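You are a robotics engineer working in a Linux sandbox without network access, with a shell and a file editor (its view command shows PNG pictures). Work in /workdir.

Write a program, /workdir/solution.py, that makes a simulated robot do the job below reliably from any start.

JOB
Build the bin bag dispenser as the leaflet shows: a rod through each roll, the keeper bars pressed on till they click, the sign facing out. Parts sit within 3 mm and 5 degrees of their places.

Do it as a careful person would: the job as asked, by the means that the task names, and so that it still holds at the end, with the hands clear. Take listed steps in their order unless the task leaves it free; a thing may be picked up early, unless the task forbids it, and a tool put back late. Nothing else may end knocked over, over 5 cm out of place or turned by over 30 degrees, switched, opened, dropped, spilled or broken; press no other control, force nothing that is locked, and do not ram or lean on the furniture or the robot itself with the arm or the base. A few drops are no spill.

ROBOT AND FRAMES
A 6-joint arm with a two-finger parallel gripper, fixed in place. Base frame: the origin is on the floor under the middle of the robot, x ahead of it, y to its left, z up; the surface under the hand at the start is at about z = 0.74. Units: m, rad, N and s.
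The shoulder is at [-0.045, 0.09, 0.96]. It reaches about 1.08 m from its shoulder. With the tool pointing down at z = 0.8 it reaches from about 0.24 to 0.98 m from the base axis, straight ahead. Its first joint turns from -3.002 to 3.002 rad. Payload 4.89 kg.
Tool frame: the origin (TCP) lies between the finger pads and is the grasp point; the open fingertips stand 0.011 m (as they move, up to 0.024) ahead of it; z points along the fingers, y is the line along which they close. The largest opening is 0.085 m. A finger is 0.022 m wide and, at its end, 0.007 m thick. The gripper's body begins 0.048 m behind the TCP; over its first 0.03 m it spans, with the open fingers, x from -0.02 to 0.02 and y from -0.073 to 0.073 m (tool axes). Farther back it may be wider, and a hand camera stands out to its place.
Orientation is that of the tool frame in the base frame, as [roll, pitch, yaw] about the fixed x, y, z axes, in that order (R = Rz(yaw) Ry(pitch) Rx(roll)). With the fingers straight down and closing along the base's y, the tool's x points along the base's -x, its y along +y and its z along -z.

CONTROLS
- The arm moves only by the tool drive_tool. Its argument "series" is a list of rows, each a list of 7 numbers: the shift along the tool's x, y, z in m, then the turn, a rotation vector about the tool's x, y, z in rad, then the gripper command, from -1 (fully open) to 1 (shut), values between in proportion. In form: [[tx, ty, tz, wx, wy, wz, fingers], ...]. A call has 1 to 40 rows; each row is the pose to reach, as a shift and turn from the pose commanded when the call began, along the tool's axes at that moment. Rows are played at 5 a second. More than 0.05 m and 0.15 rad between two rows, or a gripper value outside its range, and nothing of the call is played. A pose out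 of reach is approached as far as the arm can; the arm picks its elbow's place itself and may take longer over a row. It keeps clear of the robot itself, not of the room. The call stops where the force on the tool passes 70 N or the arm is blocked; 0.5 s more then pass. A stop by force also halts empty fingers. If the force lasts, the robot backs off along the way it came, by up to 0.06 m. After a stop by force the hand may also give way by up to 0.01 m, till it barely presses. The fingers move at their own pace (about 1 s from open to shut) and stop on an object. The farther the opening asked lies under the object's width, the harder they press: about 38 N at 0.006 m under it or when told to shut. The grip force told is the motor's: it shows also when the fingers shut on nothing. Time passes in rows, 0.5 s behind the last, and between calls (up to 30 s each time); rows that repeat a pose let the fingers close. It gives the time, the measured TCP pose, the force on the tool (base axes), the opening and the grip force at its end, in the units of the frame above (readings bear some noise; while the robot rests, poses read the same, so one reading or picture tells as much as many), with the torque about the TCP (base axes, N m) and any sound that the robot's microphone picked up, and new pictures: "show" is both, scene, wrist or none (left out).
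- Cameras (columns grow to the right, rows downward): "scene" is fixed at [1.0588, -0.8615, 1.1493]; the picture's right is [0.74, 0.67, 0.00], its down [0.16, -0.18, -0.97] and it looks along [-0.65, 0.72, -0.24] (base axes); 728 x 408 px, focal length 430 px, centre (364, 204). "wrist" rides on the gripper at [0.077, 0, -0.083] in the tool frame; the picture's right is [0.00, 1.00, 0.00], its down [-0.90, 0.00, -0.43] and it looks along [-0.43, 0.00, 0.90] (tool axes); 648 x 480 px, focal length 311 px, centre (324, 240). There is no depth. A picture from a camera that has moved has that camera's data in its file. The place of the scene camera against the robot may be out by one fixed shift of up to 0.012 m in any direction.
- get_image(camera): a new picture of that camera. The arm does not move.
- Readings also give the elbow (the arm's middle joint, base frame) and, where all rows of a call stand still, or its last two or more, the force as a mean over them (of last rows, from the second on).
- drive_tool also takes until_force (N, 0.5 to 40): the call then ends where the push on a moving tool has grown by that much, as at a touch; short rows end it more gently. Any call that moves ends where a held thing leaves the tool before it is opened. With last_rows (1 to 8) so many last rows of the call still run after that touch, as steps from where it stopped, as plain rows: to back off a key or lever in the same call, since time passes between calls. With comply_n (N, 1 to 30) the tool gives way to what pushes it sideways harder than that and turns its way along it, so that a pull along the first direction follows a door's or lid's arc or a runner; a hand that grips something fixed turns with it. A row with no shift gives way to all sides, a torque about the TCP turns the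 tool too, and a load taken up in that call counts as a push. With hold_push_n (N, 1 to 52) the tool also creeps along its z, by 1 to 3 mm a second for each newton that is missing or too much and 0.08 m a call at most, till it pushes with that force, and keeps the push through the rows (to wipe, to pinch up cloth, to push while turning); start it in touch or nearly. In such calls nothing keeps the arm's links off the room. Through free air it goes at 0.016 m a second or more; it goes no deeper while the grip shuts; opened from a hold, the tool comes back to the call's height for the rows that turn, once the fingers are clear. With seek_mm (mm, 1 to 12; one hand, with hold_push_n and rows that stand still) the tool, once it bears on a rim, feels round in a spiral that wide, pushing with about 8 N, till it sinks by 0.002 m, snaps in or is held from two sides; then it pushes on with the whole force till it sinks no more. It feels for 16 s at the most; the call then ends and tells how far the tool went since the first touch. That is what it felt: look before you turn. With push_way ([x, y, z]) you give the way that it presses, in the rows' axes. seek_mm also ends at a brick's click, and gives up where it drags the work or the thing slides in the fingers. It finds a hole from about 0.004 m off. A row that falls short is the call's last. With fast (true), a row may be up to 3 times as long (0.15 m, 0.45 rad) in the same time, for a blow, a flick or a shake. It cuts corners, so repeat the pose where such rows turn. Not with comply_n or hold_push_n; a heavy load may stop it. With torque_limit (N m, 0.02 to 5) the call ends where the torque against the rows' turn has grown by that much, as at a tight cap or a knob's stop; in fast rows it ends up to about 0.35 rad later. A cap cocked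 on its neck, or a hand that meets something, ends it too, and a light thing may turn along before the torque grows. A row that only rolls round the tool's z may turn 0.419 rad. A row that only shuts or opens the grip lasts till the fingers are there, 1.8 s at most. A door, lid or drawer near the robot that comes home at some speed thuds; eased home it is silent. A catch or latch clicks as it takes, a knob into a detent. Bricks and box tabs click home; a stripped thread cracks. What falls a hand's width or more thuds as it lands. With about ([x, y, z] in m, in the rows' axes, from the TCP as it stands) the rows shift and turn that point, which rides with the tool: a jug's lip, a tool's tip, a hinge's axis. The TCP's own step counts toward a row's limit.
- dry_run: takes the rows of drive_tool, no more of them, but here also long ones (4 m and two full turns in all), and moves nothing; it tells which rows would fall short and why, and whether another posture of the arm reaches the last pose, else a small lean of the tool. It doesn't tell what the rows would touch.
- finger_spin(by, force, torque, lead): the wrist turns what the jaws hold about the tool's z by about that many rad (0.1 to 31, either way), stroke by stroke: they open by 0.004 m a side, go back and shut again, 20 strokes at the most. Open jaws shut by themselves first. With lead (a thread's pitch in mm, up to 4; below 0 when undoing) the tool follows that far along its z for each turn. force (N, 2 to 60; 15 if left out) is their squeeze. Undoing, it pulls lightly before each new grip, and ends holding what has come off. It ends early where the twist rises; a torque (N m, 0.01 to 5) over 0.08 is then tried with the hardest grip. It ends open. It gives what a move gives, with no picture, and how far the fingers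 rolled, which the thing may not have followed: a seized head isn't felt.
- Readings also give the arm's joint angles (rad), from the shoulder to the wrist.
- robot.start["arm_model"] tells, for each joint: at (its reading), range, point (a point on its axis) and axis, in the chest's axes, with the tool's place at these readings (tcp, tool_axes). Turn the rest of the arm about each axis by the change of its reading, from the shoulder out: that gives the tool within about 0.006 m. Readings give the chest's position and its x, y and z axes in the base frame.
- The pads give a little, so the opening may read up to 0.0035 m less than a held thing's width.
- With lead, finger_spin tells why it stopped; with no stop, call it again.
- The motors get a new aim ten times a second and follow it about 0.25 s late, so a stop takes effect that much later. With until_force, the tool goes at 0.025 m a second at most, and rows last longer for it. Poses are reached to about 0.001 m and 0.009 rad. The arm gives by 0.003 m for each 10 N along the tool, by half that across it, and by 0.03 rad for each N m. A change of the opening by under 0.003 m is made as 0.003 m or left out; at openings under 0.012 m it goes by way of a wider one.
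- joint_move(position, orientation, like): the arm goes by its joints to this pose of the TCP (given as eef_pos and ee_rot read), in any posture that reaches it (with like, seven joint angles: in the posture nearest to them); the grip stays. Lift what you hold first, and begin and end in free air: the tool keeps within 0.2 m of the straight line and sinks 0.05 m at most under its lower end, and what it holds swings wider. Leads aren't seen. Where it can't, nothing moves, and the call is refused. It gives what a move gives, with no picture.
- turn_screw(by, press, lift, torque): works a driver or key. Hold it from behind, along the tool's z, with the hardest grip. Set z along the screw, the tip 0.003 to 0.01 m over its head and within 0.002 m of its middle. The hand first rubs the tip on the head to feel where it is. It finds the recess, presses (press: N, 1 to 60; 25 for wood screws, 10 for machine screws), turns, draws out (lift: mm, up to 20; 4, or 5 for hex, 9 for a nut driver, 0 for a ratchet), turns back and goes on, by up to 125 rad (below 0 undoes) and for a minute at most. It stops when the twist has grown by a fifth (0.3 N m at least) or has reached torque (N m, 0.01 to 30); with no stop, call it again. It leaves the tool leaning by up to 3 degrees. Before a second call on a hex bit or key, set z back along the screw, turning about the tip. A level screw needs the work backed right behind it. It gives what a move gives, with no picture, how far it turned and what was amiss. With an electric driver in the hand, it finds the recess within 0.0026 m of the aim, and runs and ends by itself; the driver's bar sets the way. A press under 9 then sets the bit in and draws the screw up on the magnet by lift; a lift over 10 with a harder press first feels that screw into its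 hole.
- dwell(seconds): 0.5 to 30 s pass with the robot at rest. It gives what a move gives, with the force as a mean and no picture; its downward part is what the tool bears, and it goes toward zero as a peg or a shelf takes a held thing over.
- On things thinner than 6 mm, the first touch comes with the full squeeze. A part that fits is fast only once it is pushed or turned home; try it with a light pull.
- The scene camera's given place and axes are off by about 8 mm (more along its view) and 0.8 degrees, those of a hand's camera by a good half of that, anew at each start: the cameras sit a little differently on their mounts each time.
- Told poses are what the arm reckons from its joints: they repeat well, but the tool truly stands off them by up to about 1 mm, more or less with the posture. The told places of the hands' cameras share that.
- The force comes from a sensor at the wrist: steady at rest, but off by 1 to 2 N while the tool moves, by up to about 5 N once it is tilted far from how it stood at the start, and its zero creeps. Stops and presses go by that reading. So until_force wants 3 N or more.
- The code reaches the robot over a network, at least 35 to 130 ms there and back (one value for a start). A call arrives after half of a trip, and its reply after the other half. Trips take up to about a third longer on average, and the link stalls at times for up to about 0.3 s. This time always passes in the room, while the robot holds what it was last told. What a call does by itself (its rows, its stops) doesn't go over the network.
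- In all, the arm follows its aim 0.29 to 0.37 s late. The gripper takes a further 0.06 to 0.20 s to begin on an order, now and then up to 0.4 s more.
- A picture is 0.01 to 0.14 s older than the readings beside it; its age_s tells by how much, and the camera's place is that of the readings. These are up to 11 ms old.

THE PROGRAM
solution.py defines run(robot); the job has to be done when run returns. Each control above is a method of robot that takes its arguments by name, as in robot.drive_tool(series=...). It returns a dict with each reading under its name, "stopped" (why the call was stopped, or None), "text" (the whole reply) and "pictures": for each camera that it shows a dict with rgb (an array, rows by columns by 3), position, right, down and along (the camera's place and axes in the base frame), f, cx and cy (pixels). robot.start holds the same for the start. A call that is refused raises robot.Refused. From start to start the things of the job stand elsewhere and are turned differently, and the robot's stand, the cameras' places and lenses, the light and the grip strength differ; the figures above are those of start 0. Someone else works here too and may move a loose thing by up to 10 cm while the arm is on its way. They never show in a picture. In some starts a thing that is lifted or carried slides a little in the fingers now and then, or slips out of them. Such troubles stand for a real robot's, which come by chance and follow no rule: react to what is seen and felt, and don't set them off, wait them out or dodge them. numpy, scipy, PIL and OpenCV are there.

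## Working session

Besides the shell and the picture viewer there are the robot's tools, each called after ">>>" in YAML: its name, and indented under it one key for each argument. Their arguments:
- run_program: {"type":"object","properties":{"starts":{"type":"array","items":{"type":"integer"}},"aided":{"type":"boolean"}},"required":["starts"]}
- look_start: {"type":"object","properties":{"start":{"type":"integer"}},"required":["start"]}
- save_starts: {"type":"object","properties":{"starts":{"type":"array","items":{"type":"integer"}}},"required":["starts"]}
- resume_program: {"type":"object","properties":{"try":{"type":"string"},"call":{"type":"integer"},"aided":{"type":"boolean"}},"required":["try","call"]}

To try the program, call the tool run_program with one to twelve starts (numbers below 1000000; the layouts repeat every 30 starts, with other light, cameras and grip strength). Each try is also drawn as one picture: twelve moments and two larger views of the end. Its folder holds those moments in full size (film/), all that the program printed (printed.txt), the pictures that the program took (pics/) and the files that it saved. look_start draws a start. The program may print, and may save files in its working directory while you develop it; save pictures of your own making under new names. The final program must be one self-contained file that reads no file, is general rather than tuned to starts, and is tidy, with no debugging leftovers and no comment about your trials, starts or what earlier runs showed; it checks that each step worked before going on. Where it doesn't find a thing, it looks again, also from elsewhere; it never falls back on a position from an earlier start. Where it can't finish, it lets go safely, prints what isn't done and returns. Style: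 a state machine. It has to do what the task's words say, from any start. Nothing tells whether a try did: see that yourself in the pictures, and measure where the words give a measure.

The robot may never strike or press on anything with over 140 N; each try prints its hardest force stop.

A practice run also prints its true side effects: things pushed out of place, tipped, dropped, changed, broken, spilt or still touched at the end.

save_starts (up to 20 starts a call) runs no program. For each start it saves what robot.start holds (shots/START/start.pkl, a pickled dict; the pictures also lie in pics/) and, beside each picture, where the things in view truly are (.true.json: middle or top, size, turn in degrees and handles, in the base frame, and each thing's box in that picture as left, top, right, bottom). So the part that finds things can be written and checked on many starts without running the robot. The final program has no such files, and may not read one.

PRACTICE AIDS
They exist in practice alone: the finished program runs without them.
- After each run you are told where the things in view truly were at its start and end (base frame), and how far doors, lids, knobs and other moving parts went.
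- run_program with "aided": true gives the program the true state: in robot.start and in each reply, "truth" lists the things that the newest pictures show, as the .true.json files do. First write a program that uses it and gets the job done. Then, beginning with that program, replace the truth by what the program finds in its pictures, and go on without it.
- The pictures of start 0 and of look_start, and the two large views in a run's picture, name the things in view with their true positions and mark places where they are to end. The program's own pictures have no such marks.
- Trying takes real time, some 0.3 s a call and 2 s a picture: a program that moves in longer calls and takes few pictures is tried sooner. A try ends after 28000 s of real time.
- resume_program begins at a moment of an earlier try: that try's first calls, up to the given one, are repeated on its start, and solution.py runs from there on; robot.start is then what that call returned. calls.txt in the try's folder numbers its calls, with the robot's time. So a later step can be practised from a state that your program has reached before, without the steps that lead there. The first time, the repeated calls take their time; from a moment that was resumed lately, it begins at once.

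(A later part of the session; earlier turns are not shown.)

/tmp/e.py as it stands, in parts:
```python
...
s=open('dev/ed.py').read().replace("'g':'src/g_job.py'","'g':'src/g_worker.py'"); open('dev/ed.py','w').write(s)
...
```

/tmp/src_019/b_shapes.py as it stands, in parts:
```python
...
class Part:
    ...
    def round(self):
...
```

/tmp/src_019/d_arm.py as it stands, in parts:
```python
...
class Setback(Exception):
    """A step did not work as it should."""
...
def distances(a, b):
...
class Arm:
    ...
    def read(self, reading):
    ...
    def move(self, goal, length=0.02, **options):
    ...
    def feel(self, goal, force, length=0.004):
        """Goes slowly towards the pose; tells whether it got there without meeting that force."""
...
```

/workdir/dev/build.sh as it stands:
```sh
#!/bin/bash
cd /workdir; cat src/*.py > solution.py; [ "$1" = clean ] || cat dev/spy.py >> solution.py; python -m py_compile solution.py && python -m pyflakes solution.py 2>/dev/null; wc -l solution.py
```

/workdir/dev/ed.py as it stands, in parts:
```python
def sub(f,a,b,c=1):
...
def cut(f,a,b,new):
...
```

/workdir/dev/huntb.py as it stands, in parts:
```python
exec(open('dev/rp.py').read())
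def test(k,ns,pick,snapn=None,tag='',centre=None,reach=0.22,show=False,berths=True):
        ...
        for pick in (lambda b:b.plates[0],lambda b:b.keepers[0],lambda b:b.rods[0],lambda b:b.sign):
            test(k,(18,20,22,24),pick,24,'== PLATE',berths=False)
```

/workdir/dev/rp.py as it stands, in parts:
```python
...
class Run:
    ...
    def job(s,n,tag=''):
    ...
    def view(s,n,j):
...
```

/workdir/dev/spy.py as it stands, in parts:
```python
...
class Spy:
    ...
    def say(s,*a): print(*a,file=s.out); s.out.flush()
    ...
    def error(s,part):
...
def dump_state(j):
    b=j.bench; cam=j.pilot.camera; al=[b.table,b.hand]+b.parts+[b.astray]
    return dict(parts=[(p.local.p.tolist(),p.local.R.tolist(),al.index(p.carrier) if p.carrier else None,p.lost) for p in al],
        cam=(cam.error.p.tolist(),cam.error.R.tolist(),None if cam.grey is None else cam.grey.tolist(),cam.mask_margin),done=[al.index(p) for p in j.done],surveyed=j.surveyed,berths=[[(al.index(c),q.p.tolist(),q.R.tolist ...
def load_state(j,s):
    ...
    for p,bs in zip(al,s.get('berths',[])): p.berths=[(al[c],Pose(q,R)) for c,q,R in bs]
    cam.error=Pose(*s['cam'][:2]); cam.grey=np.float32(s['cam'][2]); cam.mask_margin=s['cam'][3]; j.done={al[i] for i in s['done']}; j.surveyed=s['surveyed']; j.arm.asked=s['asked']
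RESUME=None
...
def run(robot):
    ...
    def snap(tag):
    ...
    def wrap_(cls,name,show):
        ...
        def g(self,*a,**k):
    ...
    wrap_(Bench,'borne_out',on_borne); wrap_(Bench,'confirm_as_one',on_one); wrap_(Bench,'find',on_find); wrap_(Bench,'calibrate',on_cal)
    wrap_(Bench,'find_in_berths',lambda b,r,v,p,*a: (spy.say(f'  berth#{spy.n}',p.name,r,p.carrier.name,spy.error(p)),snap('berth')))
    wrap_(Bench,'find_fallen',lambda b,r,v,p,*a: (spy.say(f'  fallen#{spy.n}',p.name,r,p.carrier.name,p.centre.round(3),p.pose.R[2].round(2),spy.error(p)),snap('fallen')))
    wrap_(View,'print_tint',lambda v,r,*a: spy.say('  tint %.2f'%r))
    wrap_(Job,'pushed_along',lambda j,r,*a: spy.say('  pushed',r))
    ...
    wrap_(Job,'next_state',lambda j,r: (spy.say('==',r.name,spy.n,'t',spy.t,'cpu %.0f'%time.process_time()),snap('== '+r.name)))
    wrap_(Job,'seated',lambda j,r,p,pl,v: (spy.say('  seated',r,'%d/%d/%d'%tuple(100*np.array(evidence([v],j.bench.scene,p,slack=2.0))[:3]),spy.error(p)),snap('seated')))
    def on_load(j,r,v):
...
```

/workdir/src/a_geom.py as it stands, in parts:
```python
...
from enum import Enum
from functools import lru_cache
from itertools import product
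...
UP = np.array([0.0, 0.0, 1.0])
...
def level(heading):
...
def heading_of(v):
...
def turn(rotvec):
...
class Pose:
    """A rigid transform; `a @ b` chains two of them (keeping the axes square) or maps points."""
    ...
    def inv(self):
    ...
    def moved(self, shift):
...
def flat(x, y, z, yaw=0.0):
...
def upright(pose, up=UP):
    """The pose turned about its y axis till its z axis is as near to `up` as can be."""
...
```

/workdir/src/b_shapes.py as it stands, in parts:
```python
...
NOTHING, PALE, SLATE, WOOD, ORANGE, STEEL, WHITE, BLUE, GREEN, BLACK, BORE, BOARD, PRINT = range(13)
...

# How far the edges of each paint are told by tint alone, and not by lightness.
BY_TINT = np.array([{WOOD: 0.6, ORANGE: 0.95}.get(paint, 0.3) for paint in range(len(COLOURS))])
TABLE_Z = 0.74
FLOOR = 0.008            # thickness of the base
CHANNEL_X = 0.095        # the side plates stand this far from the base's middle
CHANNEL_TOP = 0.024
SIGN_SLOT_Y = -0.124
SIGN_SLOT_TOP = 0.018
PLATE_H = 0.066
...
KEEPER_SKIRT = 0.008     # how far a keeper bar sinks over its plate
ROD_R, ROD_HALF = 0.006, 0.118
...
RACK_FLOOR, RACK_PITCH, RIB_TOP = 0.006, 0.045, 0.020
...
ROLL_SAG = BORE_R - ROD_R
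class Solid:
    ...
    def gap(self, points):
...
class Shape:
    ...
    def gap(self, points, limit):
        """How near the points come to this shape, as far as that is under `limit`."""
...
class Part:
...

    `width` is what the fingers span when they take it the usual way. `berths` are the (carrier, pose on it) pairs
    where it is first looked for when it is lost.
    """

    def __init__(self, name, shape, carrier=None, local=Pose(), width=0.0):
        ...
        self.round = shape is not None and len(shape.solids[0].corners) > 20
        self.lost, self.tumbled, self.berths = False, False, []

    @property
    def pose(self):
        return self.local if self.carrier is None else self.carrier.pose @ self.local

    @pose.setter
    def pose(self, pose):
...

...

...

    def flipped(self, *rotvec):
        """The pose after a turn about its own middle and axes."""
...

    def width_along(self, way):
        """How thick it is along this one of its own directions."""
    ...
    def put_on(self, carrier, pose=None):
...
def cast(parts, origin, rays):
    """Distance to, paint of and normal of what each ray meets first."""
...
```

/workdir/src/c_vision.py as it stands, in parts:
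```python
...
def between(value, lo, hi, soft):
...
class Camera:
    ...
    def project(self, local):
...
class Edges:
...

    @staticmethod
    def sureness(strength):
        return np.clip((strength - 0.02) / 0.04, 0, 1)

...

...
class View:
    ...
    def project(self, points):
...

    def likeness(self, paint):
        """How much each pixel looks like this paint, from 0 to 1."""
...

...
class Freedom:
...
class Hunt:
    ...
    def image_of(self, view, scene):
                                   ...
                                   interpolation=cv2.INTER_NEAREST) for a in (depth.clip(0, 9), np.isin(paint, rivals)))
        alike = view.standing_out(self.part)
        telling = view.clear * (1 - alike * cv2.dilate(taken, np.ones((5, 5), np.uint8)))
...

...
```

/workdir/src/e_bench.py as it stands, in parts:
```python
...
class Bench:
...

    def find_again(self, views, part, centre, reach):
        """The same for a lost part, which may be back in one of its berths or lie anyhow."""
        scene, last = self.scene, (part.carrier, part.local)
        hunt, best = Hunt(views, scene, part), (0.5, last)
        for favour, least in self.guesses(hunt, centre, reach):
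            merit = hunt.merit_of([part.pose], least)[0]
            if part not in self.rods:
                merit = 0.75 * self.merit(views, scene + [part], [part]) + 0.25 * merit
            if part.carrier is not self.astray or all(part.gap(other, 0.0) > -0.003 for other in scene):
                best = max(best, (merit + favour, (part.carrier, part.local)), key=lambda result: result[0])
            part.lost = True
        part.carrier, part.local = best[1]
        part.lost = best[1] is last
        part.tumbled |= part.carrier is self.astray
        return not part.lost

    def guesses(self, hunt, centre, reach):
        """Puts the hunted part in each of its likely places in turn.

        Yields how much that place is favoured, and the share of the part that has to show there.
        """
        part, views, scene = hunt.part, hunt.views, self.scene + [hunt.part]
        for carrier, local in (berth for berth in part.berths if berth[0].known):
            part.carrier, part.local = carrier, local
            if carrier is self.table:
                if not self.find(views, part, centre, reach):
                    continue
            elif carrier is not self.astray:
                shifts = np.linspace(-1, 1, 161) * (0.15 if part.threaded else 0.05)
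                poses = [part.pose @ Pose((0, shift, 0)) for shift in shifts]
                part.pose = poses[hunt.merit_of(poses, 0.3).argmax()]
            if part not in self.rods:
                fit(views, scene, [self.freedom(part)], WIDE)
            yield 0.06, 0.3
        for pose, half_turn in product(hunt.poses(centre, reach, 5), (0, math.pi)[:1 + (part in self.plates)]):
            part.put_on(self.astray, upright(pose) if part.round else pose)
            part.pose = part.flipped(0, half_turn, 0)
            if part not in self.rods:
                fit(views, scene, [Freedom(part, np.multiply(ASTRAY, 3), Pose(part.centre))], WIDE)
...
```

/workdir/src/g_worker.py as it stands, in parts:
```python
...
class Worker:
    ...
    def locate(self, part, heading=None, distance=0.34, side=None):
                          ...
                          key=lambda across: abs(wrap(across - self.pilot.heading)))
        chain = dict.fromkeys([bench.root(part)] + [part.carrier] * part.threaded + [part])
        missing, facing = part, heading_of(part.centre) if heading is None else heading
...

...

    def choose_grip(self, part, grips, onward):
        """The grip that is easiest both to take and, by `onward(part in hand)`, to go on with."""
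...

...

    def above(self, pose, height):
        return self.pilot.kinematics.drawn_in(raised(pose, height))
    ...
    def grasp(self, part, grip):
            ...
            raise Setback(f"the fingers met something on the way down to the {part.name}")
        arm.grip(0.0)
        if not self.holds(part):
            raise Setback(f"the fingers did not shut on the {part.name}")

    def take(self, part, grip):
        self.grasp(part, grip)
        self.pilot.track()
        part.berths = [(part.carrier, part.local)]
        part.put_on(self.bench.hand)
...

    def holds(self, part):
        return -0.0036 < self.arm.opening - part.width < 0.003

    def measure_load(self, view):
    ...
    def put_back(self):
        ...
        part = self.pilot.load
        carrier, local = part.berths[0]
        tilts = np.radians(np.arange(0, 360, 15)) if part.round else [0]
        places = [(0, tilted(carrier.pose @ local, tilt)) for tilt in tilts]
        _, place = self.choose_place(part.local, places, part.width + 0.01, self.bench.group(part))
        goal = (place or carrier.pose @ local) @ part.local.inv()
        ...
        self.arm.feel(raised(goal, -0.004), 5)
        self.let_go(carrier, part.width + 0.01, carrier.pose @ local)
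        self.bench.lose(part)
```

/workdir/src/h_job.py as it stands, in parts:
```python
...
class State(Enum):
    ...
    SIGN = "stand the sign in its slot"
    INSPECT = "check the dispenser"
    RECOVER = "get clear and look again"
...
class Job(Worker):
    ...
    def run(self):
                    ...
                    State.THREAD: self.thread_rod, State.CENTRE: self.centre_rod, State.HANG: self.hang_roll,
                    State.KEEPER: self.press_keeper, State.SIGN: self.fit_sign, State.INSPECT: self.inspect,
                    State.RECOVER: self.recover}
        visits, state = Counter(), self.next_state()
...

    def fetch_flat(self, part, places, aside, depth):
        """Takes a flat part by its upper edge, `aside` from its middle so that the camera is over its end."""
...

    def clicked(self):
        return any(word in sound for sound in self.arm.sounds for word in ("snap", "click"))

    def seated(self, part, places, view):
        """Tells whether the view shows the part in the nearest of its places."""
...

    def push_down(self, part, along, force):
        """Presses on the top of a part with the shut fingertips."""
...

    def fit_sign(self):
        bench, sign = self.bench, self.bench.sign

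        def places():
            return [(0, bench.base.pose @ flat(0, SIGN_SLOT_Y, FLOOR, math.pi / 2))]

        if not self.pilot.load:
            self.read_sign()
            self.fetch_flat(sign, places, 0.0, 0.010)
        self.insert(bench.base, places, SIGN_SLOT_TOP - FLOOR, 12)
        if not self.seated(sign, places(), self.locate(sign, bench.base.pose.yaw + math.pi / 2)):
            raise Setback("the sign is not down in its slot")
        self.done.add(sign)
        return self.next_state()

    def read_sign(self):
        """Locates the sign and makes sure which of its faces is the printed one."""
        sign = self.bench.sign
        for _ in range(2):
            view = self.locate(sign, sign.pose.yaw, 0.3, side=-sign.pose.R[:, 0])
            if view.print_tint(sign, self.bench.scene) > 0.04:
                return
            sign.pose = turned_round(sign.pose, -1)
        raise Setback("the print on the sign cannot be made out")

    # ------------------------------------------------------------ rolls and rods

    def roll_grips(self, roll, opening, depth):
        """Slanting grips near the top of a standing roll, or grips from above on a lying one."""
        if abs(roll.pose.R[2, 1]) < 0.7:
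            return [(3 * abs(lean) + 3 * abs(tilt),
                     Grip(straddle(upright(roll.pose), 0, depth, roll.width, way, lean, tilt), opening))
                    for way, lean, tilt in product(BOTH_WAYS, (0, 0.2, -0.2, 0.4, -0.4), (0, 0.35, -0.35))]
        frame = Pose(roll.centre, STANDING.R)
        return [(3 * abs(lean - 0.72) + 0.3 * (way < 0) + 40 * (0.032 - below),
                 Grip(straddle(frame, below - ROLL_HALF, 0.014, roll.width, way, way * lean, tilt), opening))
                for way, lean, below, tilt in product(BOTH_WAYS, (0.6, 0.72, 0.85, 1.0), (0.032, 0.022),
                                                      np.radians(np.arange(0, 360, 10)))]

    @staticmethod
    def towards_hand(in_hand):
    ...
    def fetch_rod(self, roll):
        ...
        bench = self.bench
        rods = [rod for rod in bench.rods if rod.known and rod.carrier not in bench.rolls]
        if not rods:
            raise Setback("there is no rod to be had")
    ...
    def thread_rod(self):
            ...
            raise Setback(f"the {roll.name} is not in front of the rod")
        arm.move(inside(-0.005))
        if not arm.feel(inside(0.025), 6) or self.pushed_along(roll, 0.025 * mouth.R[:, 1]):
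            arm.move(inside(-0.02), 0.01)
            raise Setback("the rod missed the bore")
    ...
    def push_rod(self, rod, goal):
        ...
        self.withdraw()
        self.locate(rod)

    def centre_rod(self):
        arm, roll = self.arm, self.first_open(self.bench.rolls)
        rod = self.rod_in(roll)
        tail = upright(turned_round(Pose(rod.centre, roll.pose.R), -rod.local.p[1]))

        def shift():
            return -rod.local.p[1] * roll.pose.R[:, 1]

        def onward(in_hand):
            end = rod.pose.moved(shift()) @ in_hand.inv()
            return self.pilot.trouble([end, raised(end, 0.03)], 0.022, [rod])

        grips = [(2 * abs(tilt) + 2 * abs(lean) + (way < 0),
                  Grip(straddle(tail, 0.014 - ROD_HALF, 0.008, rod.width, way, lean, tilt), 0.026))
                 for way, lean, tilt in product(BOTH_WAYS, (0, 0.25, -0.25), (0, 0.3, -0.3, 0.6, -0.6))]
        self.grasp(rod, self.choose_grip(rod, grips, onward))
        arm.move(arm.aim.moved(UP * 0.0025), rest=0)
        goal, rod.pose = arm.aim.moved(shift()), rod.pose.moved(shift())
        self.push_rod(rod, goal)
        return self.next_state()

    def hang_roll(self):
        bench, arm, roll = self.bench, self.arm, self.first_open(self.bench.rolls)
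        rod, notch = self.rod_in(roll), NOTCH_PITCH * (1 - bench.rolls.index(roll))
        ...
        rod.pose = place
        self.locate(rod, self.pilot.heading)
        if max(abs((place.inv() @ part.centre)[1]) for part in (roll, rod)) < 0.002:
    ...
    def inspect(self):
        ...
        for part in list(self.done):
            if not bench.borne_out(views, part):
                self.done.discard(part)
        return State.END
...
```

View /workdir/v/a.png

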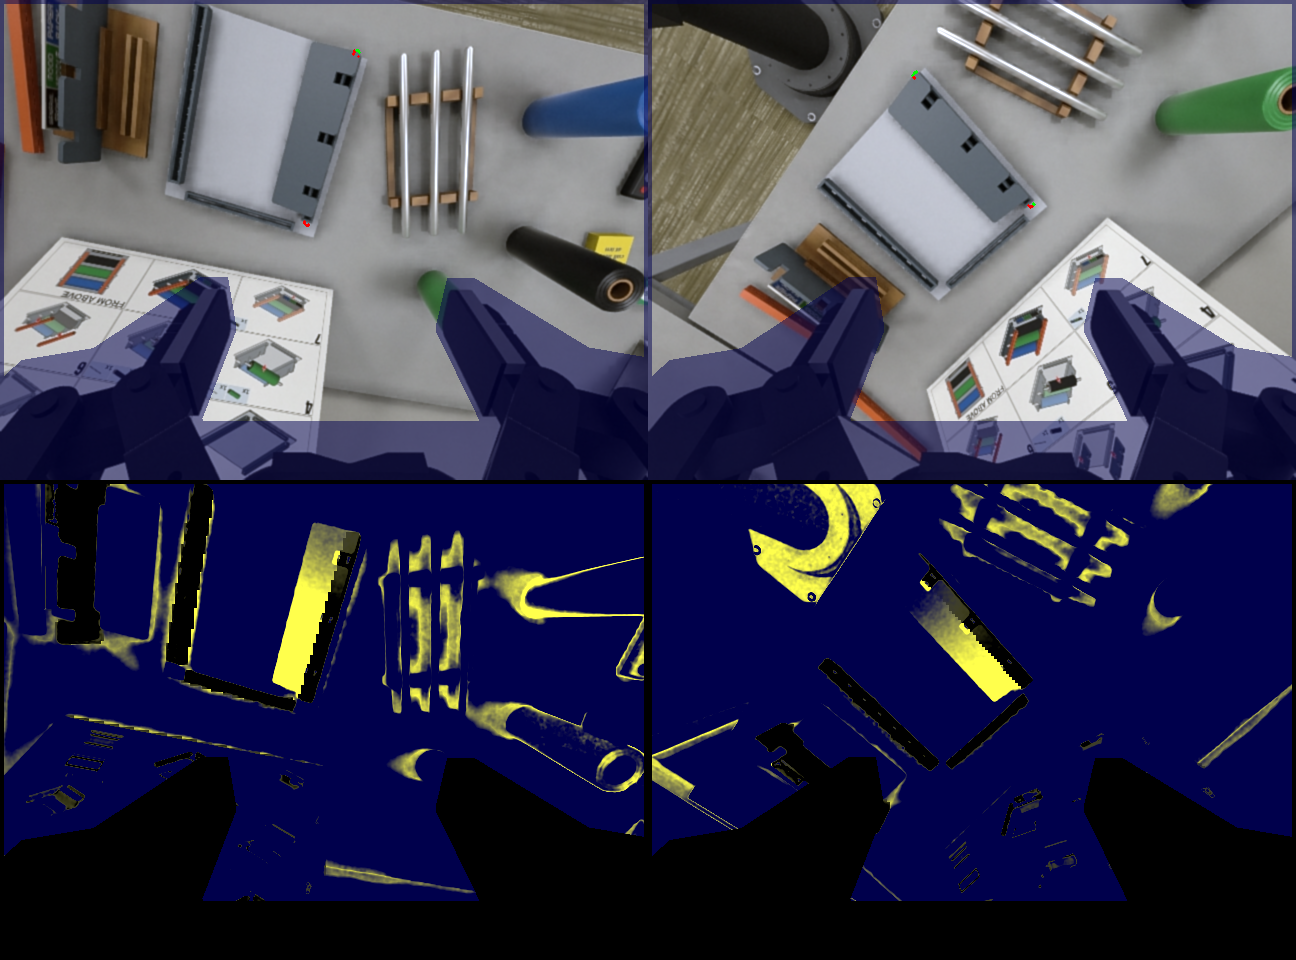

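```bash
cd /workdir && cat > /tmp/col.py <<'E'
exec(open('dev/rp.py').read())
import matplotlib; matplotlib.use('Agg')
import matplotlib.pyplot as plt
fig,ax=plt.subplots(2,4,figsize=(16,8)); ax=ax.ravel()
for a,k in zip(ax,('19_0','19_3','19_6','19_7','18_2','18_4','18_5','17_2')):
    r=Run(k); n0=[m[0] for m in r.models if m[1]=='== PLATE'][0]; j=r.job(n0,'== PLATE'); b=j.bench
    for n in range(n0-6,n0+1,2):
        v=r.view(n,j); px=np.mgrid[5:640:4.0,5:300:4.0].reshape(2,-1).T; px=px[v.shows(px)]
        d,p,_=cast(b.scene,v.pose.p,v.rays(px)); ok=np.ones(len(px),bool)
        for o in ((3,0),(-3,0),(0,3),(0,-3)): ok&=cast(b.scene,v.pose.p,v.rays(px+o))[1]==p
        ray=v.rays(px); g=v.pose.p+ray*((TABLE_Z-v.pose.p[2])/ray[:,2])[:,None]; nearb=np.linalg.norm(g-b.base.centre,axis=1)<0.3; nearb&=np.linalg.norm(g[:,:2],axis=1)>0.5
        c=v.sample(cv2.GaussianBlur(v.rgb,(0,0),0.7),px[None])[0]+0.03
        for paint,col in ((NOTHING,'gray'),(PALE,'violet'),(SLATE,'b'),(WHITE,'y')):
            m=ok&(p==paint)&(nearb if paint==NOTHING else True); a.plot(c[m].mean(1),np.log(c[m,2]/c[m,0]),'.',ms=1.5,color=col)
    if k=='19_0':
        for n in (38,40,42):
            v=r.view(n,j); P=np.array([0.352,0.459,0.762])+np.linspace(-0.09,0.09,100)[:,None]*level(math.radians(39)); c=v.sample(v.rgb,v.project(P)[0][None])[0]+0.03; a.plot(c.mean(1),np.log(c[:,2]/c[:,0]),'r.',ms=2)
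    a.set_title(k); a.set_ylim(-0.2,0.45); a.set_xlim(0,1.7); a.grid()
plt.tight_layout(); plt.savefig('v/a.png',dpi=80)
E
python /tmp/col.py
```

```text
Traceback (most recent call last):
  File "/tmp/col.py", line 2, in <module>
    import matplotlib; matplotlib.use('Agg')
    ^^^^^^^^^^^^^^^^^
ModuleNotFoundError: No module named 'matplotlib'
```

View /workdir/v/a.png

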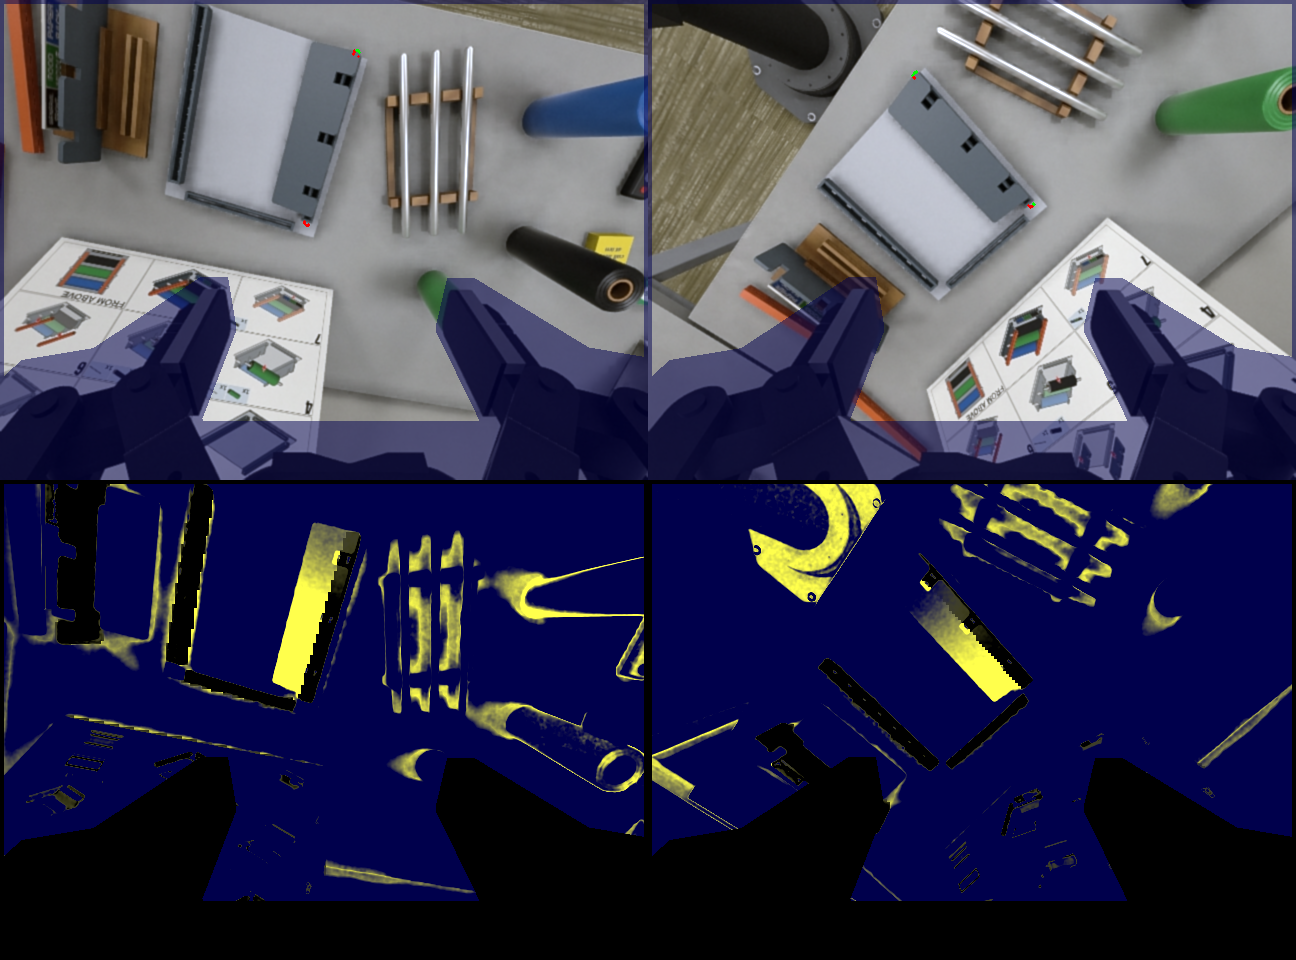

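```bash
cd /workdir && cat > /tmp/col.py <<'E'
exec(open('dev/rp.py').read())
def st(c): 
    c=np.vstack(c); f=lambda a:'/'.join('%d'%x for x in np.percentile(a,[5,50,95])*100)
    return f'L{f(c.mean(1))} r{f(np.log(c[:,0]/c[:,1]))} b{f(np.log(c[:,2]/c[:,1]))}' if len(c) else ''
for k in ('19_0','19_3','19_6','19_7','18_2','18_4','18_5'):
    r=Run(k); n0=[m[0] for m in r.models if m[1]=='== PLATE'][0]; j=r.job(n0,'== PLATE'); b=j.bench; C={}
    for n in range(n0-6,n0+1,2):
        v=r.view(n,j); px=np.mgrid[5:640:4.0,5:300:4.0].reshape(2,-1).T; px=px[v.shows(px)]
        d,p,_=cast(b.scene,v.pose.p,v.rays(px)); ok=np.ones(len(px),bool)
        for o in ((3,0),(-3,0),(0,3),(0,-3)): ok&=cast(b.scene,v.pose.p,v.rays(px+o))[1]==p
        ray=v.rays(px); g=v.pose.p+ray*((TABLE_Z-v.pose.p[2])/ray[:,2])[:,None]; nearb=np.linalg.norm(g-b.base.centre,axis=1)<0.3; nearb&=np.linalg.norm(g[:,:2],axis=1)>0.5
        c=v.sample(cv2.GaussianBlur(v.rgb,(0,0),0.7),px[None])[0]+0.03
        for name,m in (('shadow',(p==NOTHING)&nearb&(c.mean(1)<0.8)),('pale',p==PALE),('slate',p==SLATE)): C.setdefault(name,[]).append(c[ok&m])
    if k=='19_0':
        for n in (38,40,42):
            v=r.view(n,j); P=np.array([0.352,0.459,0.762])+np.linspace(-0.09,0.09,100)[:,None]*level(math.radians(39)); C.setdefault('flat',[]).append(v.sample(v.rgb,v.project(P)[0][None])[0]+0.03)
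    print(k,' | '.join(a+' '+st(c) for a,c in C.items()))
E
python /tmp/col.py
```

```text
19_0 shadow L48/67/78 r0/0/2 b-5/-1/0 | pale L90/123/132 r-2/-1/-1 b4/5/5 | slate L14/41/65 r-10/-7/-3 b-1/5/9 | flat L66/73/82 r-9/-8/-6 b7/8/9
19_3 shadow L44/69/78 r0/0/5 b-27/-2/0 | pale L89/123/133 r-2/-1/-1 b4/5/6 | slate L13/37/61 r-12/-9/-4 b-1/5/9
19_6 shadow L51/67/78 r0/0/1 b-6/-2/0 | pale L91/122/130 r-2/-1/-1 b4/5/5 | slate L10/38/63 r-13/-9/-4 b0/5/9
19_7 shadow L48/68/78 r0/0/2 b-5/-2/0 | pale L93/126/136 r-2/-1/-1 b5/5/6 | slate L14/41/65 r-11/-8/-3 b0/5/9
18_2 shadow L48/70/79 r0/1/7 b-32/-2/0 | pale L87/121/128 r-2/-1/-1 b4/5/6 | slate L13/35/60 r-12/-8/-1 b-1/5/9
18_4 shadow L44/64/78 r0/1/3 b-6/-2/0 | pale L90/124/133 r-2/-1/0 b4/5/6 | slate L14/39/63 r-11/-7/-1 b-2/5/9
18_5 shadow L44/66/78 r0/1/6 b-28/-3/0 | pale L93/127/136 r-2/-1/-1 b5/5/6 | slate L16/42/65 r-11/-8/-3 b0/6/9
```

```bash
cd /workdir && python - <<'E'
exec(open('dev/ed.py').read())
cut('c','    def likeness(self, paint):','    @staticmethod\n    def sample','''    @cached_property
    def shades(self):
        """Each pixel's lightness, and how much redder and bluer than green it is."""
        r, g, b = (cv2.GaussianBlur(self.rgb, (0, 0), 0.7) + 0.03).transpose(2, 0, 1)
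        return (r + g + b) / 3, np.log(r / g), np.log(b / g)

    def within(self, *bands):
        return math.prod(between(shade, *band) for shade, band in zip(self.shades, bands))

    def likeness(self, paint):
        """How much each pixel looks like this paint, from 0 to 1."""
        if paint not in self.maps:
            self.maps[paint] = self.within(*BANDS[paint])
            if paint == SLATE:
                self.maps[paint] = np.maximum(self.maps[paint], self.within(*PLAIN_SLATE))
        return self.maps[paint]

    def standing_out(self, paint):
        """How much each pixel looks like a part of this paint and unlike the table or a shadow."""
        light = self.shades[0]

        def lighter(size):
            return light / (cv2.morphologyEx(light, cv2.MORPH_OPEN, np.ones((size, size), np.uint8)) + 0.02)

        if paint == STEEL:
            glint = between(lighter(9), 1.2, 99, 0.2) * between(light, 1.3, 99, 0.3)
            return cv2.dilate(glint * self.likeness(STEEL), np.ones((2, 2), np.uint8))
        if paint == WHITE:
            white = self.likeness(WHITE) * between(lighter(55), 1.08, 99, 0.1) * between(light, 1.15, 99, 0.15)
            return np.max([white] + [self.likeness(k) for k in (BLUE, GREEN, BLACK)], axis=0)
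        return self.within(*PLAIN_SLATE) if paint == SLATE else self.likeness(paint)

''')
sub('c','view.standing_out(self.part)','view.standing_out(own)')
sub('a','from functools import lru_cache','from functools import cached_property, lru_cache')
sub('b','''# How far the edges of each paint''','''# The bands (from, to, softness) of lightness, redness and blueness in which each paint shows.
GREY = (-0.12, 0.14, 0.08), (-0.22, 0.15, 0.1)
BANDS = {WHITE: ((0.7, 9, 0.2), *GREY),
         BOARD: ((1.12, 9, 0.2), *GREY),
         STEEL: ((-1, 9, 0.1), *GREY),
         SLATE: ((0.04, 0.78, 0.1), (-0.4, 0.03, 0.08), (-0.05, 0.38, 0.08)),
         WOOD: ((0.08, 1.3, 0.05), (0.17, 0.6, 0.08), (-1.2, -0.22, 0.1)),
         ORANGE: ((0.25, 9, 0.1), (0.52, 9, 0.14), (-9, -0.2, 0.1)),
         BLUE: ((-1, 9, 0.1), (-9, -0.2, 0.1), (0.32, 9, 0.12)),
         GREEN: ((-1, 9, 0.1), (-9, -0.25, 0.1), (-9, -0.2, 0.1)),
         BLACK: ((-1, 0.5, 0.15), (-0.15, 0.18, 0.1), (-0.2, 0.2, 0.1)),
         BORE: ((-1, 0.45, 0.15), (-0.1, 9, 0.1))}
PLAIN_SLATE = (0.04, 1.1, 0.1), (-0.25, -0.035, 0.03), (0.0, 0.2, 0.04)

# How far the edges of each paint''')
E
python dev/huntb.py
```

```text
19_0 side plate True heap [ 1.9 -0.1  0.7] [ 0.95 -0.    0.32] 8.1s | plate -0.00/0.00 e65 | base -0.25/0.24 e67 | heap 0.83/0.72 e7 | heap 0.93/0.69 e4 | heap 0.93/0.83 e2 | heap 0.91/0.63 e11
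19_3 side plate True heap [0.2 0.5 0.3] [ 0.   -0.01  1.  ] 6.0s | heap 0.64/0.68 e1 | heap 0.64/0.65 e1
19_3 keeper bar True heap [-0.1 -0.6  0.1] [ 0.19 -0.01 -0.98] 8.5s | heap 0.63/0.98 e1 | heap 0.63/0.98 e1 | heap 0.63/0.97 e1 | heap 0.63/0.96 e2 | heap 0.63/0.98 e1
19_3 rod False rod rest [0.1 0.3 0.9] [0. 0. 1.] 3.9s | heap 0.47/0.00 e6 | heap 0.46/0.00 e42 | heap 0.46/0.00 e34 | heap 0.46/0.00 e23 | heap 0.46/0.00 e9
19_3 sign False plate rack [-0.4  0.4  0.9] [0. 0. 1.] 8.5s | heap -0.13/0.25 e155 | heap 0.16/0.11 e171 | heap 0.01/0.52 e176 | heap 0.10/0.26 e155 | heap 0.42/0.00 e59
19_7 side plate True heap [ 0.8  0.5 -0.2] [-0. -0.  1.] 6.0s | heap 0.62/0.66 e1 | heap 0.61/0.63 e1
19_7 keeper bar True heap [-9.   4.8 11.6] [-0.92 -0.12  0.37] 5.9s | heap 0.45/0.95 e5 | heap 0.44/0.95 e15 | heap 0.44/0.95 e20 | heap 0.40/0.87 e78 | heap 0.44/0.93 e40
19_7 rod False rod rest [ 1.6 -0.7  0.8] [0. 0. 1.] 3.7s | heap 0.44/0.00 e85 | heap 0.45/0.00 e67 | heap 0.44/0.00 e47 | heap 0.44/0.00 e10 | heap 0.43/0.00 e39
19_7 sign False plate rack [0.2 0.7 0.8] [-0. -0.  1.] 6.3s | heap 0.08/0.22 e171 | heap 0.47/0.00 e60 | heap 0.43/0.09 e63 | heap 0.11/0.00 e55 | heap -0.03/0.16 e155
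18_2 side plate True heap [ 0.8 -1.2 -0.4] [-0.  0.  1.] 5.8s | heap 0.61/0.69 e2 | heap 0.61/0.64 e2
18_2 keeper bar True heap [ 0.  -1.8 -0.7] [-0.2   0.01 -0.98] 5.9s | heap 0.54/0.95 e2 | heap 0.54/0.95 e2 | heap 0.54/0.94 e8 | heap 0.54/0.94 e2
18_2 rod False rod rest [ 2.1 -1.7  0.3] [0. 0. 1.] 3.4s | heap 0.46/0.00 e36 | heap 0.44/0.00 e45 | heap 0.44/0.00 e2 | heap 0.44/0.00 e20 | heap 0.43/0.00 e88
18_2 sign False plate rack [-0.5 -1.1  0.3] [ 0. -0.  1.] 6.4s | heap -0.02/0.27 e185 | heap 0.00/0.00 e92 | heap 0.10/0.00 e93 | heap 0.03/0.35 e171 | heap 0.40/0.00 e54
```

```bash
cd /workdir && python - <<'E'
exec(open('dev/ed.py').read())
sub('b','''        self.lost, self.tumbled, self.berths = False, False, []
''','''        self.lost, self.tumbled = False, False
        self.home, self.berths = (carrier, local), []
''')
sub('b','''    `width` is what the fingers span when they take it the usual way. `berths` are the (carrier, pose on it) pairs
    where it is first looked for when it is lost.
''','''    `width` is what the fingers span when they take it the usual way. When it is lost, its `berths` (where it last
    stood and where it was to go, each a carrier and a pose on it) and its `home` are the first places to look in.
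''')
sub('b','''    def flipped(self''','''    @property
    def on_end(self):
        return abs(self.pose.R[2, 1]) > 0.7

    def flipped(self''')
cut('e','    def find_again',None,'''    def find_again(self, views, part, centre, reach):
        """The same for a lost part, which may be back in a berth or lie anyhow."""
        scene = self.scene
        hunt, best = Hunt(views, scene, part), (0.5, None, part.carrier, part.local)
        for in_berth in self.guesses(hunt, centre, reach):
            merit = hunt.merit_of([part.pose], 0.3 if part.threaded else 0.7)[0]
            if part not in self.rods:
                merit = 0.75 * self.merit(views, scene + [part], [part]) + 0.25 * merit
            if in_berth or all(part.gap(other, 0.0) > -0.003 for other in scene if other is not part.carrier):
                best = max(best, (merit + 0.06 * in_berth, in_berth, part.carrier, part.local), key=lambda entry: entry[0])
            part.lost = True
        _, in_berth, part.carrier, part.local = best
        part.lost, part.tumbled = in_berth is None, part.tumbled or not in_berth
        return not part.lost

    def guesses(self, hunt, centre, reach):
        """Puts the hunted part in each of its likely places in turn, and yields whether that is a berth."""
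        part, views, scene = hunt.part, hunt.views, self.scene + [hunt.part]
        for carrier, local in [berth for berth in part.berths if berth[0] is not self.table] + [part.home]:
            part.carrier, part.local = carrier, local
            if not carrier.known or carrier is self.table and not self.find(views, part, centre, reach):
                continue
            if carrier.shape:
                poses = [part.pose @ Pose((0, shift, 0)) for shift in np.arange(-0.12, 0.12, 0.002)]
                part.pose = poses[hunt.merit_of(poses, 0.3).argmax()]
            if part not in self.rods:
                fit(views, scene, [self.freedom(part)], WIDE)
            yield True
        for pose, half_turn in product(hunt.poses(centre, reach, 5), (0, math.pi)[:1 + (part in self.plates)]):
            part.put_on(self.astray, upright(pose) if part.round else pose)
            part.pose = part.flipped(0, half_turn, 0)
            if part not in self.rods:
                fit(views, scene, [Freedom(part, np.multiply(ASTRAY, 3), Pose(part.centre))], WIDE)
            for roll in self.rolls if part in self.rods else ():
                if roll.known and part.gap(roll, 0.0) < -0.005 and abs(part.pose.R[:, 1] @ roll.pose.R[:, 1]) > 0.93:
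                    part.put_on(roll)
            yield False
''')
sub('g','''        chain = dict''','''        elif side is None and part.on_end and not part.round:
            side = part.pose.R[:, 0] * math.copysign(1, (self.arm.pose.inv() @ part.centre - self.pilot.camera.mount.p)
                                                     @ -self.arm.pose.R.T @ part.pose.R[:, 0])
        chain = dict''')
sub('g','''            side = part.pose.R[:, 0] * math.copysign(1, (self.arm.pose.inv() @ part.centre - self.pilot.camera.mount.p)
                                                     @ -self.arm.pose.R.T @ part.pose.R[:, 0])
''','''            side = part.pose.R[:, 0] * math.copysign(1, -self.arm.pose.R[:, 2] @ part.pose.R[:, 0])
''')
cut('g','    def choose_grip','    def above','''    def best_grip(self, part, grips, onward):
        """The grip that is easiest both to take and, by `onward(part in hand)`, to go on with, after its trouble."""
        def trouble(grip):
            in_hand, group = grip.pose.inv() @ part.pose, self.bench.group(part)
            own = self.pilot.trouble([raised(grip.pose, height) for height in (0, 0.015, 0.03)], grip.opening, group)
            if own < math.inf:
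                own = max(own, self.pilot.trouble([grip.pose], part.width_along(in_hand.R[1]), group))
            return own + onward(in_hand) if own < math.inf else own

        return cheapest([(cost, grip) for cost, grip in grips if grip.pose.R[2, 2] < -0.25], trouble)

    def choose_grip(self, part, grips, onward):
        _, grip = self.best_grip(part, grips, onward)
        if grip is None:
            raise Setback(f"there is no room to take the {part.name}")
        return grip

''')
sub('g','''        arm.grip(0.0)
        if not self.holds(part):''','''        arm.grip(0.0)
        self.pilot.track()
        if not self.holds(part):''')
sub('g','''        self.grasp(part, grip)
        self.pilot.track()
''','''        self.grasp(part, grip)
''')
sub('g','''    def holds(self, part):
        return -0.0036 < self.arm.opening - part.width < 0.003
''','''    def spanned(self, part):
        """The width of a part between the pads."""
        return part.width_along(self.bench.hand.pose.R[:, 1] @ part.pose.R)

    def holds(self, part):
        return -0.0036 < self.arm.opening - self.spanned(part) < 0.003
''')
sub('g','''        carrier, local = part.berths[0]
''','''        (carrier, local), opening = part.berths[0], self.spanned(part) + 0.01
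''')
sub('g','places, part.width + 0.01, self','places, opening, self')
sub('g','self.let_go(carrier, part.width + 0.01,','self.let_go(carrier, opening,')
sub('h','''    INSPECT = ''','''    UPEND = "stand a fallen part on its end"
    INSPECT = ''')
sub('h','''State.SIGN: self.fit_sign, State.INSPECT: self.inspect,
                    State.RECOVER: self.recover}''','''State.SIGN: self.fit_sign, State.UPEND: self.upend,
                    State.INSPECT: self.inspect, State.RECOVER: self.recover}''')
cut('h','    def fetch_flat','    def clicked','''    def free_channels(self):
        taken = [np.sign(plate.local.p[0]) for plate in self.bench.plates if plate in self.done]
        return [side * CHANNEL_X for side in BOTH_WAYS if side not in taken]

    def bare_plate(self):
        bench = self.bench
        return next(p for p in bench.plates if not any(k.carrier is p for k in bench.keepers if k in self.done))

    def places(self, part):
        """The (cost, pose) pairs of where a flat part may end."""
        base = self.bench.base.pose
        if part is self.bench.sign:
            return [(0, base @ flat(0, SIGN_SLOT_Y, FLOOR, math.pi / 2))]
        if part in self.bench.plates:
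            poses = [base @ flat(x, 0, FLOOR) for x in self.free_channels()]
        else:
            plate = self.bare_plate().pose
            poses = [Pose(plate @ (0, 0, PLATE_H - KEEPER_SKIRT), upright(plate).R)]
        return [(0, turned_round(pose, way)) for pose, way in product(poses, BOTH_WAYS)]

    def edge_grip(self, part):
        """The best grip on the upper edge of a flat part, after its trouble; the camera is then over the part's end."""
        aside, depth = {"side plate": (0.036, 0.022), "keeper bar": (0.036, 0.0115), "sign": (0.0, 0.010)}[part.name]
        top, grips = part.pose @ Pose((0, 0, part.shape.hi[2])), []
        for way, lean, end in product(BOTH_WAYS, np.arange(-4, 5) * 0.15, (-1, 1)[:1 + bool(aside)]):
            pose = straddle(top, end * way * aside, depth - 0.008 * abs(lean), part.width, way, lean)
            cost = 3 * max(abs(lean), math.acos(np.clip(-pose.R[2, 2], -1, 1))) + 3 * (end > 0)
            grips.append((cost, Grip(pose, part.width + 0.016)))
        return self.best_grip(
            part, grips, lambda in_hand: self.choose_place(in_hand, self.places(part), part.width + 0.01, [part])[0])

    def fetch_flat(self, part):
        """Takes a flat part by its upper edge; tells whether it can be had so."""
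        if self.pilot.load:
            return abs(part.local.R[1, 0]) > 0.9 and part.local.R[2, 2] < 0
        if part is self.bench.sign:
            if part.carrier is self.bench.astray and not part.on_end:
                return False
            self.read_sign()
        elif part in self.bench.keepers and part.tumbled:
            self.read_keeper(part)
        else:
            self.locate(part)
        _, grip = self.edge_grip(part)
        if grip:
            self.take(part, grip)
        return grip is not None

    def insert(self, holder, places, entry, force):
        """Pushes the held part down into or onto its holder, which it enters by `entry`."""
        arm, part = self.arm, self.pilot.load
        opening, heights = self.spanned(part) + 0.01, (entry + 0.1, entry + 0.012)
        for nudge in (0, 0, 0.0015, -0.0015):
            goal = self.bring(holder, places, opening, heights)
            place, goal = goal @ part.local, goal.moved(nudge * part.pose.R[:, 0 if part.on_end else 1])
            arm.move(raised(goal, entry + 0.004))
            arm.sounds.clear()
            arm.feel(raised(goal, -0.01 - 0.0003 * force), force, 0.0025)
            if not self.clicked():
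                self.measure_load(self.pilot.look())
            if self.clicked() or (part.pose @ part.shape.corners - place @ part.shape.corners)[:, 2].max() < 0.55 * entry:
                self.let_go(holder, opening, place)
                return
            arm.move(raised(arm.aim, entry), 0.008)
            heights = heights[-1:]
        raise Setback(f"the {part.name} does not go home")

''')
cut('h','    def seated','    def push_down','''    def seated(self, part, view):
        """Tells whether the view shows the part in the nearest of its places."""
        seen = part.pose
        part.pose = min((place for _, place in self.places(part)), key=lambda place: sum(distances(place, seen)))
        proof = evidence([view], self.bench.scene, part, slack=2.0)
        if distances(seen, part.pose)[0] < 0.0025 and proof.sides > 0.6 and proof.ends > 0.4 and proof.colour > 0.6:
            return True
        part.pose = seen
        return False

    def fit_plate(self):
        plate = self.first_open(self.bench.plates)
        if not self.fetch_flat(plate):
            return State.UPEND
        self.insert(self.bench.base, lambda: self.places(plate), CHANNEL_TOP - FLOOR, 14)
        if not self.seated(plate, self.locate(plate, self.pilot.heading)):
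            raise Setback("the side plate is not down in its channel")
        self.done.add(plate)
        return self.next_state()

    def press_keeper(self):
        keeper, plate = self.first_open(self.bench.keepers), self.bare_plate()
        if not self.pilot.load:
            self.locate(plate, self.bench.base.pose.yaw + math.pi / 2)
        if not self.fetch_flat(keeper):
            return State.UPEND
        self.insert(plate, lambda: self.places(keeper), KEEPER_SKIRT, 30)
        for along in (0, 0.07, -0.07):
            if not self.clicked():
                self.push_down(keeper, along, 35)
        if not self.clicked():
            raise Setback("the keeper bar did not click")
        self.done.add(keeper)
        return self.next_state()

    def read_keeper(self, keeper):
        """Locates a keeper bar that has tumbled and finds its groove; if none shows, it lies on it."""
        def merit(pose):
            keeper.pose = pose
            return max(0.2 * pose.R[2, 2], *(view.groove(keeper, self.bench.scene) for view in views))

        across = upright(keeper.pose)
        views = [self.locate(keeper, across.yaw, 0.26, way * across.R[:, 0]) for way in BOTH_WAYS]
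        keeper.pose = max([keeper.flipped(0, quarter * math.pi / 2, 0) for quarter in range(4)], key=merit)
        keeper.tumbled = False

''')
cut('h','    def fit_sign','    # ------------------------------------------------------------ rolls and rods','''    def fit_sign(self):
        base, sign = self.bench.base, self.bench.sign
        if not self.fetch_flat(sign):
            return State.UPEND
        self.insert(base, lambda: self.places(sign), SIGN_SLOT_TOP - FLOOR, 12)
        if not self.seated(sign, self.locate(sign, base.pose.yaw + math.pi / 2)):
            raise Setback("the sign is not down in its slot")
        self.done.add(sign)
        return self.next_state()

    def read_sign(self):
        """Locates the sign and makes sure on which of its faces, and which way up, its print is."""
        sign = self.bench.sign
        for _ in range(2):
            view = self.locate(sign, heading_of(sign.pose.R[:, 0]), 0.3, side=-sign.pose.R[:, 0])
            for _ in range(2):
                if view.blue_field(sign, self.bench.scene) > 0.25:
                    return
                sign.pose = sign.flipped(math.pi, 0, 0)
            sign.pose = sign.flipped(0, 0, math.pi)
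        raise Setback("the print on the sign cannot be made out")

    # ------------------------------------------------------------ flat parts that have fallen over

    @staticmethod
    def end_grips(part):
        """Leaning grips towards an end of a flat part, across whichever of its faces the fingers can get at."""
        grips = []
        for quarter, way, lean, aside, bite in product(range(4), BOTH_WAYS, (0.6, 0.45, 0.3, -0.6), (0.036, 0.054),
                                                       (0.014, 0.009, 0.0052, 0.004, 0.0032)):
            frame = tilted(Pose(part.centre, part.pose.R), quarter * math.pi / 2)
            width, height = 2 * part.shape.half[[2, 0] if quarter % 2 else [0, 2]]
            pose = straddle(frame @ Pose((0, 0, height / 2 - bite + 0.0115 * math.sin(abs(lean)))),
                            -np.sign(lean) * way * aside, 0, width, way, lean)
            cost = 2 * abs(lean - 0.55) + 20 * aside + 1500 * max(0, 0.006 - bite) - 100 * bite + 3 * (1 - frame.R[2, 2])
            grips.append((cost, Grip(pose, width + 0.013)))
        return grips

    def stands(self, part):
        """Where a flat part can stand on its end and then be taken by its upper edge.

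        Returns the holder, how far the part enters it, and (cost, pose on the holder) pairs.
        """
        bench, before, stands = self.bench, part.local, []
        if part in bench.plates:
            holder, slots, floor, top = bench.base, self.free_channels(), FLOOR, CHANNEL_TOP
        else:
            holder, floor, top = bench.rack, RACK_FLOOR, RIB_TOP
            slots = (-RACK_PITCH, 0) if part is bench.sign else (-RACK_PITCH / 2,)
        for x, yaw, way in product(slots, np.arange(0, 4, 1 if part in bench.keepers else 2) * math.pi / 2, BOTH_WAYS):
            stand = flat(x, 0, floor + part.shape.hi[1], yaw) @ Pose(R=turn((way * math.pi / 2, 0, 0)))
            stand, troubles = stand @ Pose(-part.shape.middle), []
            part.pose = holder.pose @ stand
            for _ in range(1 + (part is bench.sign)):
                troubles.append(min(self.edge_grip(part)[0], 30))
                part.pose = part.flipped(0, math.pi, 0)
            stands.append((sum(troubles), stand))
        part.local = before
        return holder, top - floor, stands

    def upend(self):
        """Stands a flat part on its end, where the fingers can change their grip for one on its upper edge."""
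        bench = self.bench
        part = self.first_open([*bench.plates, *bench.keepers, bench.sign])
        holder, entry, stands = self.stands(part)

        def places():
            return [(cost, holder.pose @ stand) for cost, stand in stands]

        def onward(in_hand):
            return self.choose_place(in_hand, places(), part.width_along(in_hand.R[1]) + 0.01, [part])[0]

        if not self.pilot.load:
            self.take(part, self.choose_grip(part, self.end_grips(part), onward))
        self.insert(holder, places, entry, 10 if part in bench.plates else 5)
        part.put_on(bench.astray)
        return self.next_state()

''')
sub('h','if abs(roll.pose.R[2, 1]) < 0.7:','if not roll.on_end:')
sub('h','''        rods = [rod for rod in bench.rods if rod.known and rod.carrier not in bench.rolls]
''','''        rods = [rod for rod in bench.rods if rod.known and not rod.threaded]
        rods.sort(key=lambda rod: rod.carrier is not bench.astray)
''')
sub('h','''        arm.move(inside(-0.005))
''','''        arm.move(inside(-0.005))
        rod.berths[1:] = [(roll, roll.pose.inv() @ upright(Pose(roll.centre, mouth.R)) @ Pose((0, 0, -ROLL_SAG)))]
''')
cut('h','    def centre_rod','    def hang_roll','''    def centre_rod(self):
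        """Takes the rod by the end that sticks out, lines it up with the bore and pushes it to the middle."""
        arm, roll = self.arm, self.first_open(self.bench.rolls)
        rod = self.rod_in(roll)
        inward = upright(turned_round(roll.pose, -rod.local.p[1]))
        rod.pose = upright(turned_round(rod.pose, rod.pose.R[:, 1] @ inward.R[:, 1]))
        centred = inward @ Pose((0, 0, -ROLL_SAG))

        def onward(in_hand):
            return self.pilot.trouble([raised(centred @ in_hand.inv(), height) for height in (0, 0.03)], 0.022, [rod])

        grips = [(2 * abs(tilt) + 2 * abs(lean) + (way < 0) + 250 * (0.008 - depth),
                  Grip(straddle(rod.pose, 0.014 - ROD_HALF, depth, rod.width, way, lean, tilt), 0.026))
                 for way, lean, tilt, depth in product(BOTH_WAYS, (0, 0.25, -0.25), (0, 0.3, -0.3, 0.6, -0.6), (0.008, 0.004))]
        self.grasp(rod, self.choose_grip(rod, grips, onward))
        centred = upright(turned_round(roll.pose, -rod.local.p[1])) @ Pose((0, 0, -ROLL_SAG))
        goal = centred.moved(UP * 0.0025) @ rod.pose.inv() @ arm.aim
        arm.move(goal.moved(-abs(rod.local.p[1]) * centred.R[:, 1]), 0.008, rest=0)
        rod.pose = centred
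        self.push_rod(rod, goal)
        return self.next_state()

''')
sub('h','self.locate(rod, self.pilot.heading)','self.locate(rod)')
sub('h','''            if not bench.borne_out(views, part):
                self.done''','''            if evidence(views, bench.scene, part, slack=2.0).sides < 0.45:
                self.done''')
sub('h',"side=-sign","-sign")
# ---- spy
sub('dev/spy.py','''    wrap_(Bench,'find_in_berths',lambda b,r,v,p,*a: (spy.say(f'  berth#{spy.n}',p.name,r,p.carrier.name,spy.error(p)),snap('berth')))
''','')
sub('dev/spy.py',"wrap_(Bench,'find_fallen'","wrap_(Bench,'find_again'")
sub('dev/spy.py',"wrap_(View,'print_tint',lambda v,r,*a: spy.say('  tint %.2f'%r))","""wrap_(View,'blue_field',lambda v,r,*a: spy.say('  blue %.2f'%r)); wrap_(View,'groove',lambda v,r,*a: r and spy.say('  groove %.2f'%r))
    wrap_(View,'glint_shift',lambda v,r,p,*a: (spy.say(f'  glint#{spy.n}',None if r is None else round(r*1000,1),'at %.1f'%(p.local.p[1]*1000),spy.error(p)),snap('rod')))
    wrap_(Job,'choose_grip',lambda j,r,p,*a: spy.say('  grip',p.name,(p.pose.inv()@r.pose).p.round(3),r.pose.R[:,2].round(2),'cpu %.0f'%time.process_time()))""")
sub('dev/spy.py',"lambda j,r,p,pl,v:","lambda j,r,p,v:")
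sub('dev/spy.py',"p.carrier else None,p.lost) for p in al]","p.carrier else None,p.lost) for p in al],tumbled=[p.tumbled for p in al]")
sub('dev/spy.py',"    cam.error=Pose(*s['cam']","    for p,t in zip(al,s.get('tumbled',[])): p.tumbled=t\n    cam.error=Pose(*s['cam']")
E
dev/build.sh; cat > /tmp/t.py <<'E'
exec(open('dev/huntb.py').read())
j=test('19_0',(38,40,42),lambda b:b.plates[0]); b=j.bench; p=b.plates[0]
t=time.time(); print('direct',j.edge_grip(p)[0],time.time()-t)
h,e,st=j.stands(p); print([round(c,1) for c,_ in st],time.time()-t)
places=lambda:[(c,h.pose@s) for c,s in st]
c,g=j.best_grip(p,j.end_grips(p),lambda ih:j.choose_place(ih,places(),p.width_along(ih.R[1])+0.01,[p])[0]); print(c,time.time()-t)
if g: print((p.pose.inv()@g.pose).p,g.pose.R[:,2])
print(len(j.pilot.ring(p.centre,0.4)),len(j.pilot.ring(p.centre,0.52)))
for k in ('19_3','19_6','19_7'):
    r=Run(k); n0=[m[0] for m in r.models if m[1]=='== SIGN'][0]; n=[m[0] for m in r.models if m[1]=='seen sign' and m[0]>n0][0]
    j=r.job(n,'seen sign'); v=r.view(n,j); s=j.bench.sign; out=[]
    for a in ((0,0,0),(math.pi,0,0),(0,0,math.pi)):
        s.pose=s.flipped(*a); out.append(round(float(v.blue_field(s,j.bench.scene)),2))
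    t=time.time(); print(k,out,[round(c,1) for c,_ in j.stands(s)[2]],time.time()-t)
    j=r.job([m[0] for m in r.models if m[1]=='== KEEPER'][0],'== KEEPER'); print([round(c,1) for c,_ in j.stands(j.bench.keepers[0])[2]],time.time()-t)
E
python /tmp/t.py
```

```text
2293 solution.pyTraceback (most recent call last):
  File "/tmp/t.py", line 2, in <module>
    j=test('19_0',(38,40,42),lambda b:b.plates[0]); b=j.bench; p=b.plates[0]
  File "<string>", line 13, in test
  File "src/e_bench.py", line 166, in find_again
    for in_berth in self.guesses(hunt, centre, reach):
                    ~~~~~~~~~~~~^^^^^^^^^^^^^^^^^^^^^
  File "<string>", line 11, in spyg
TypeError: 'bool' object is not subscriptable
```

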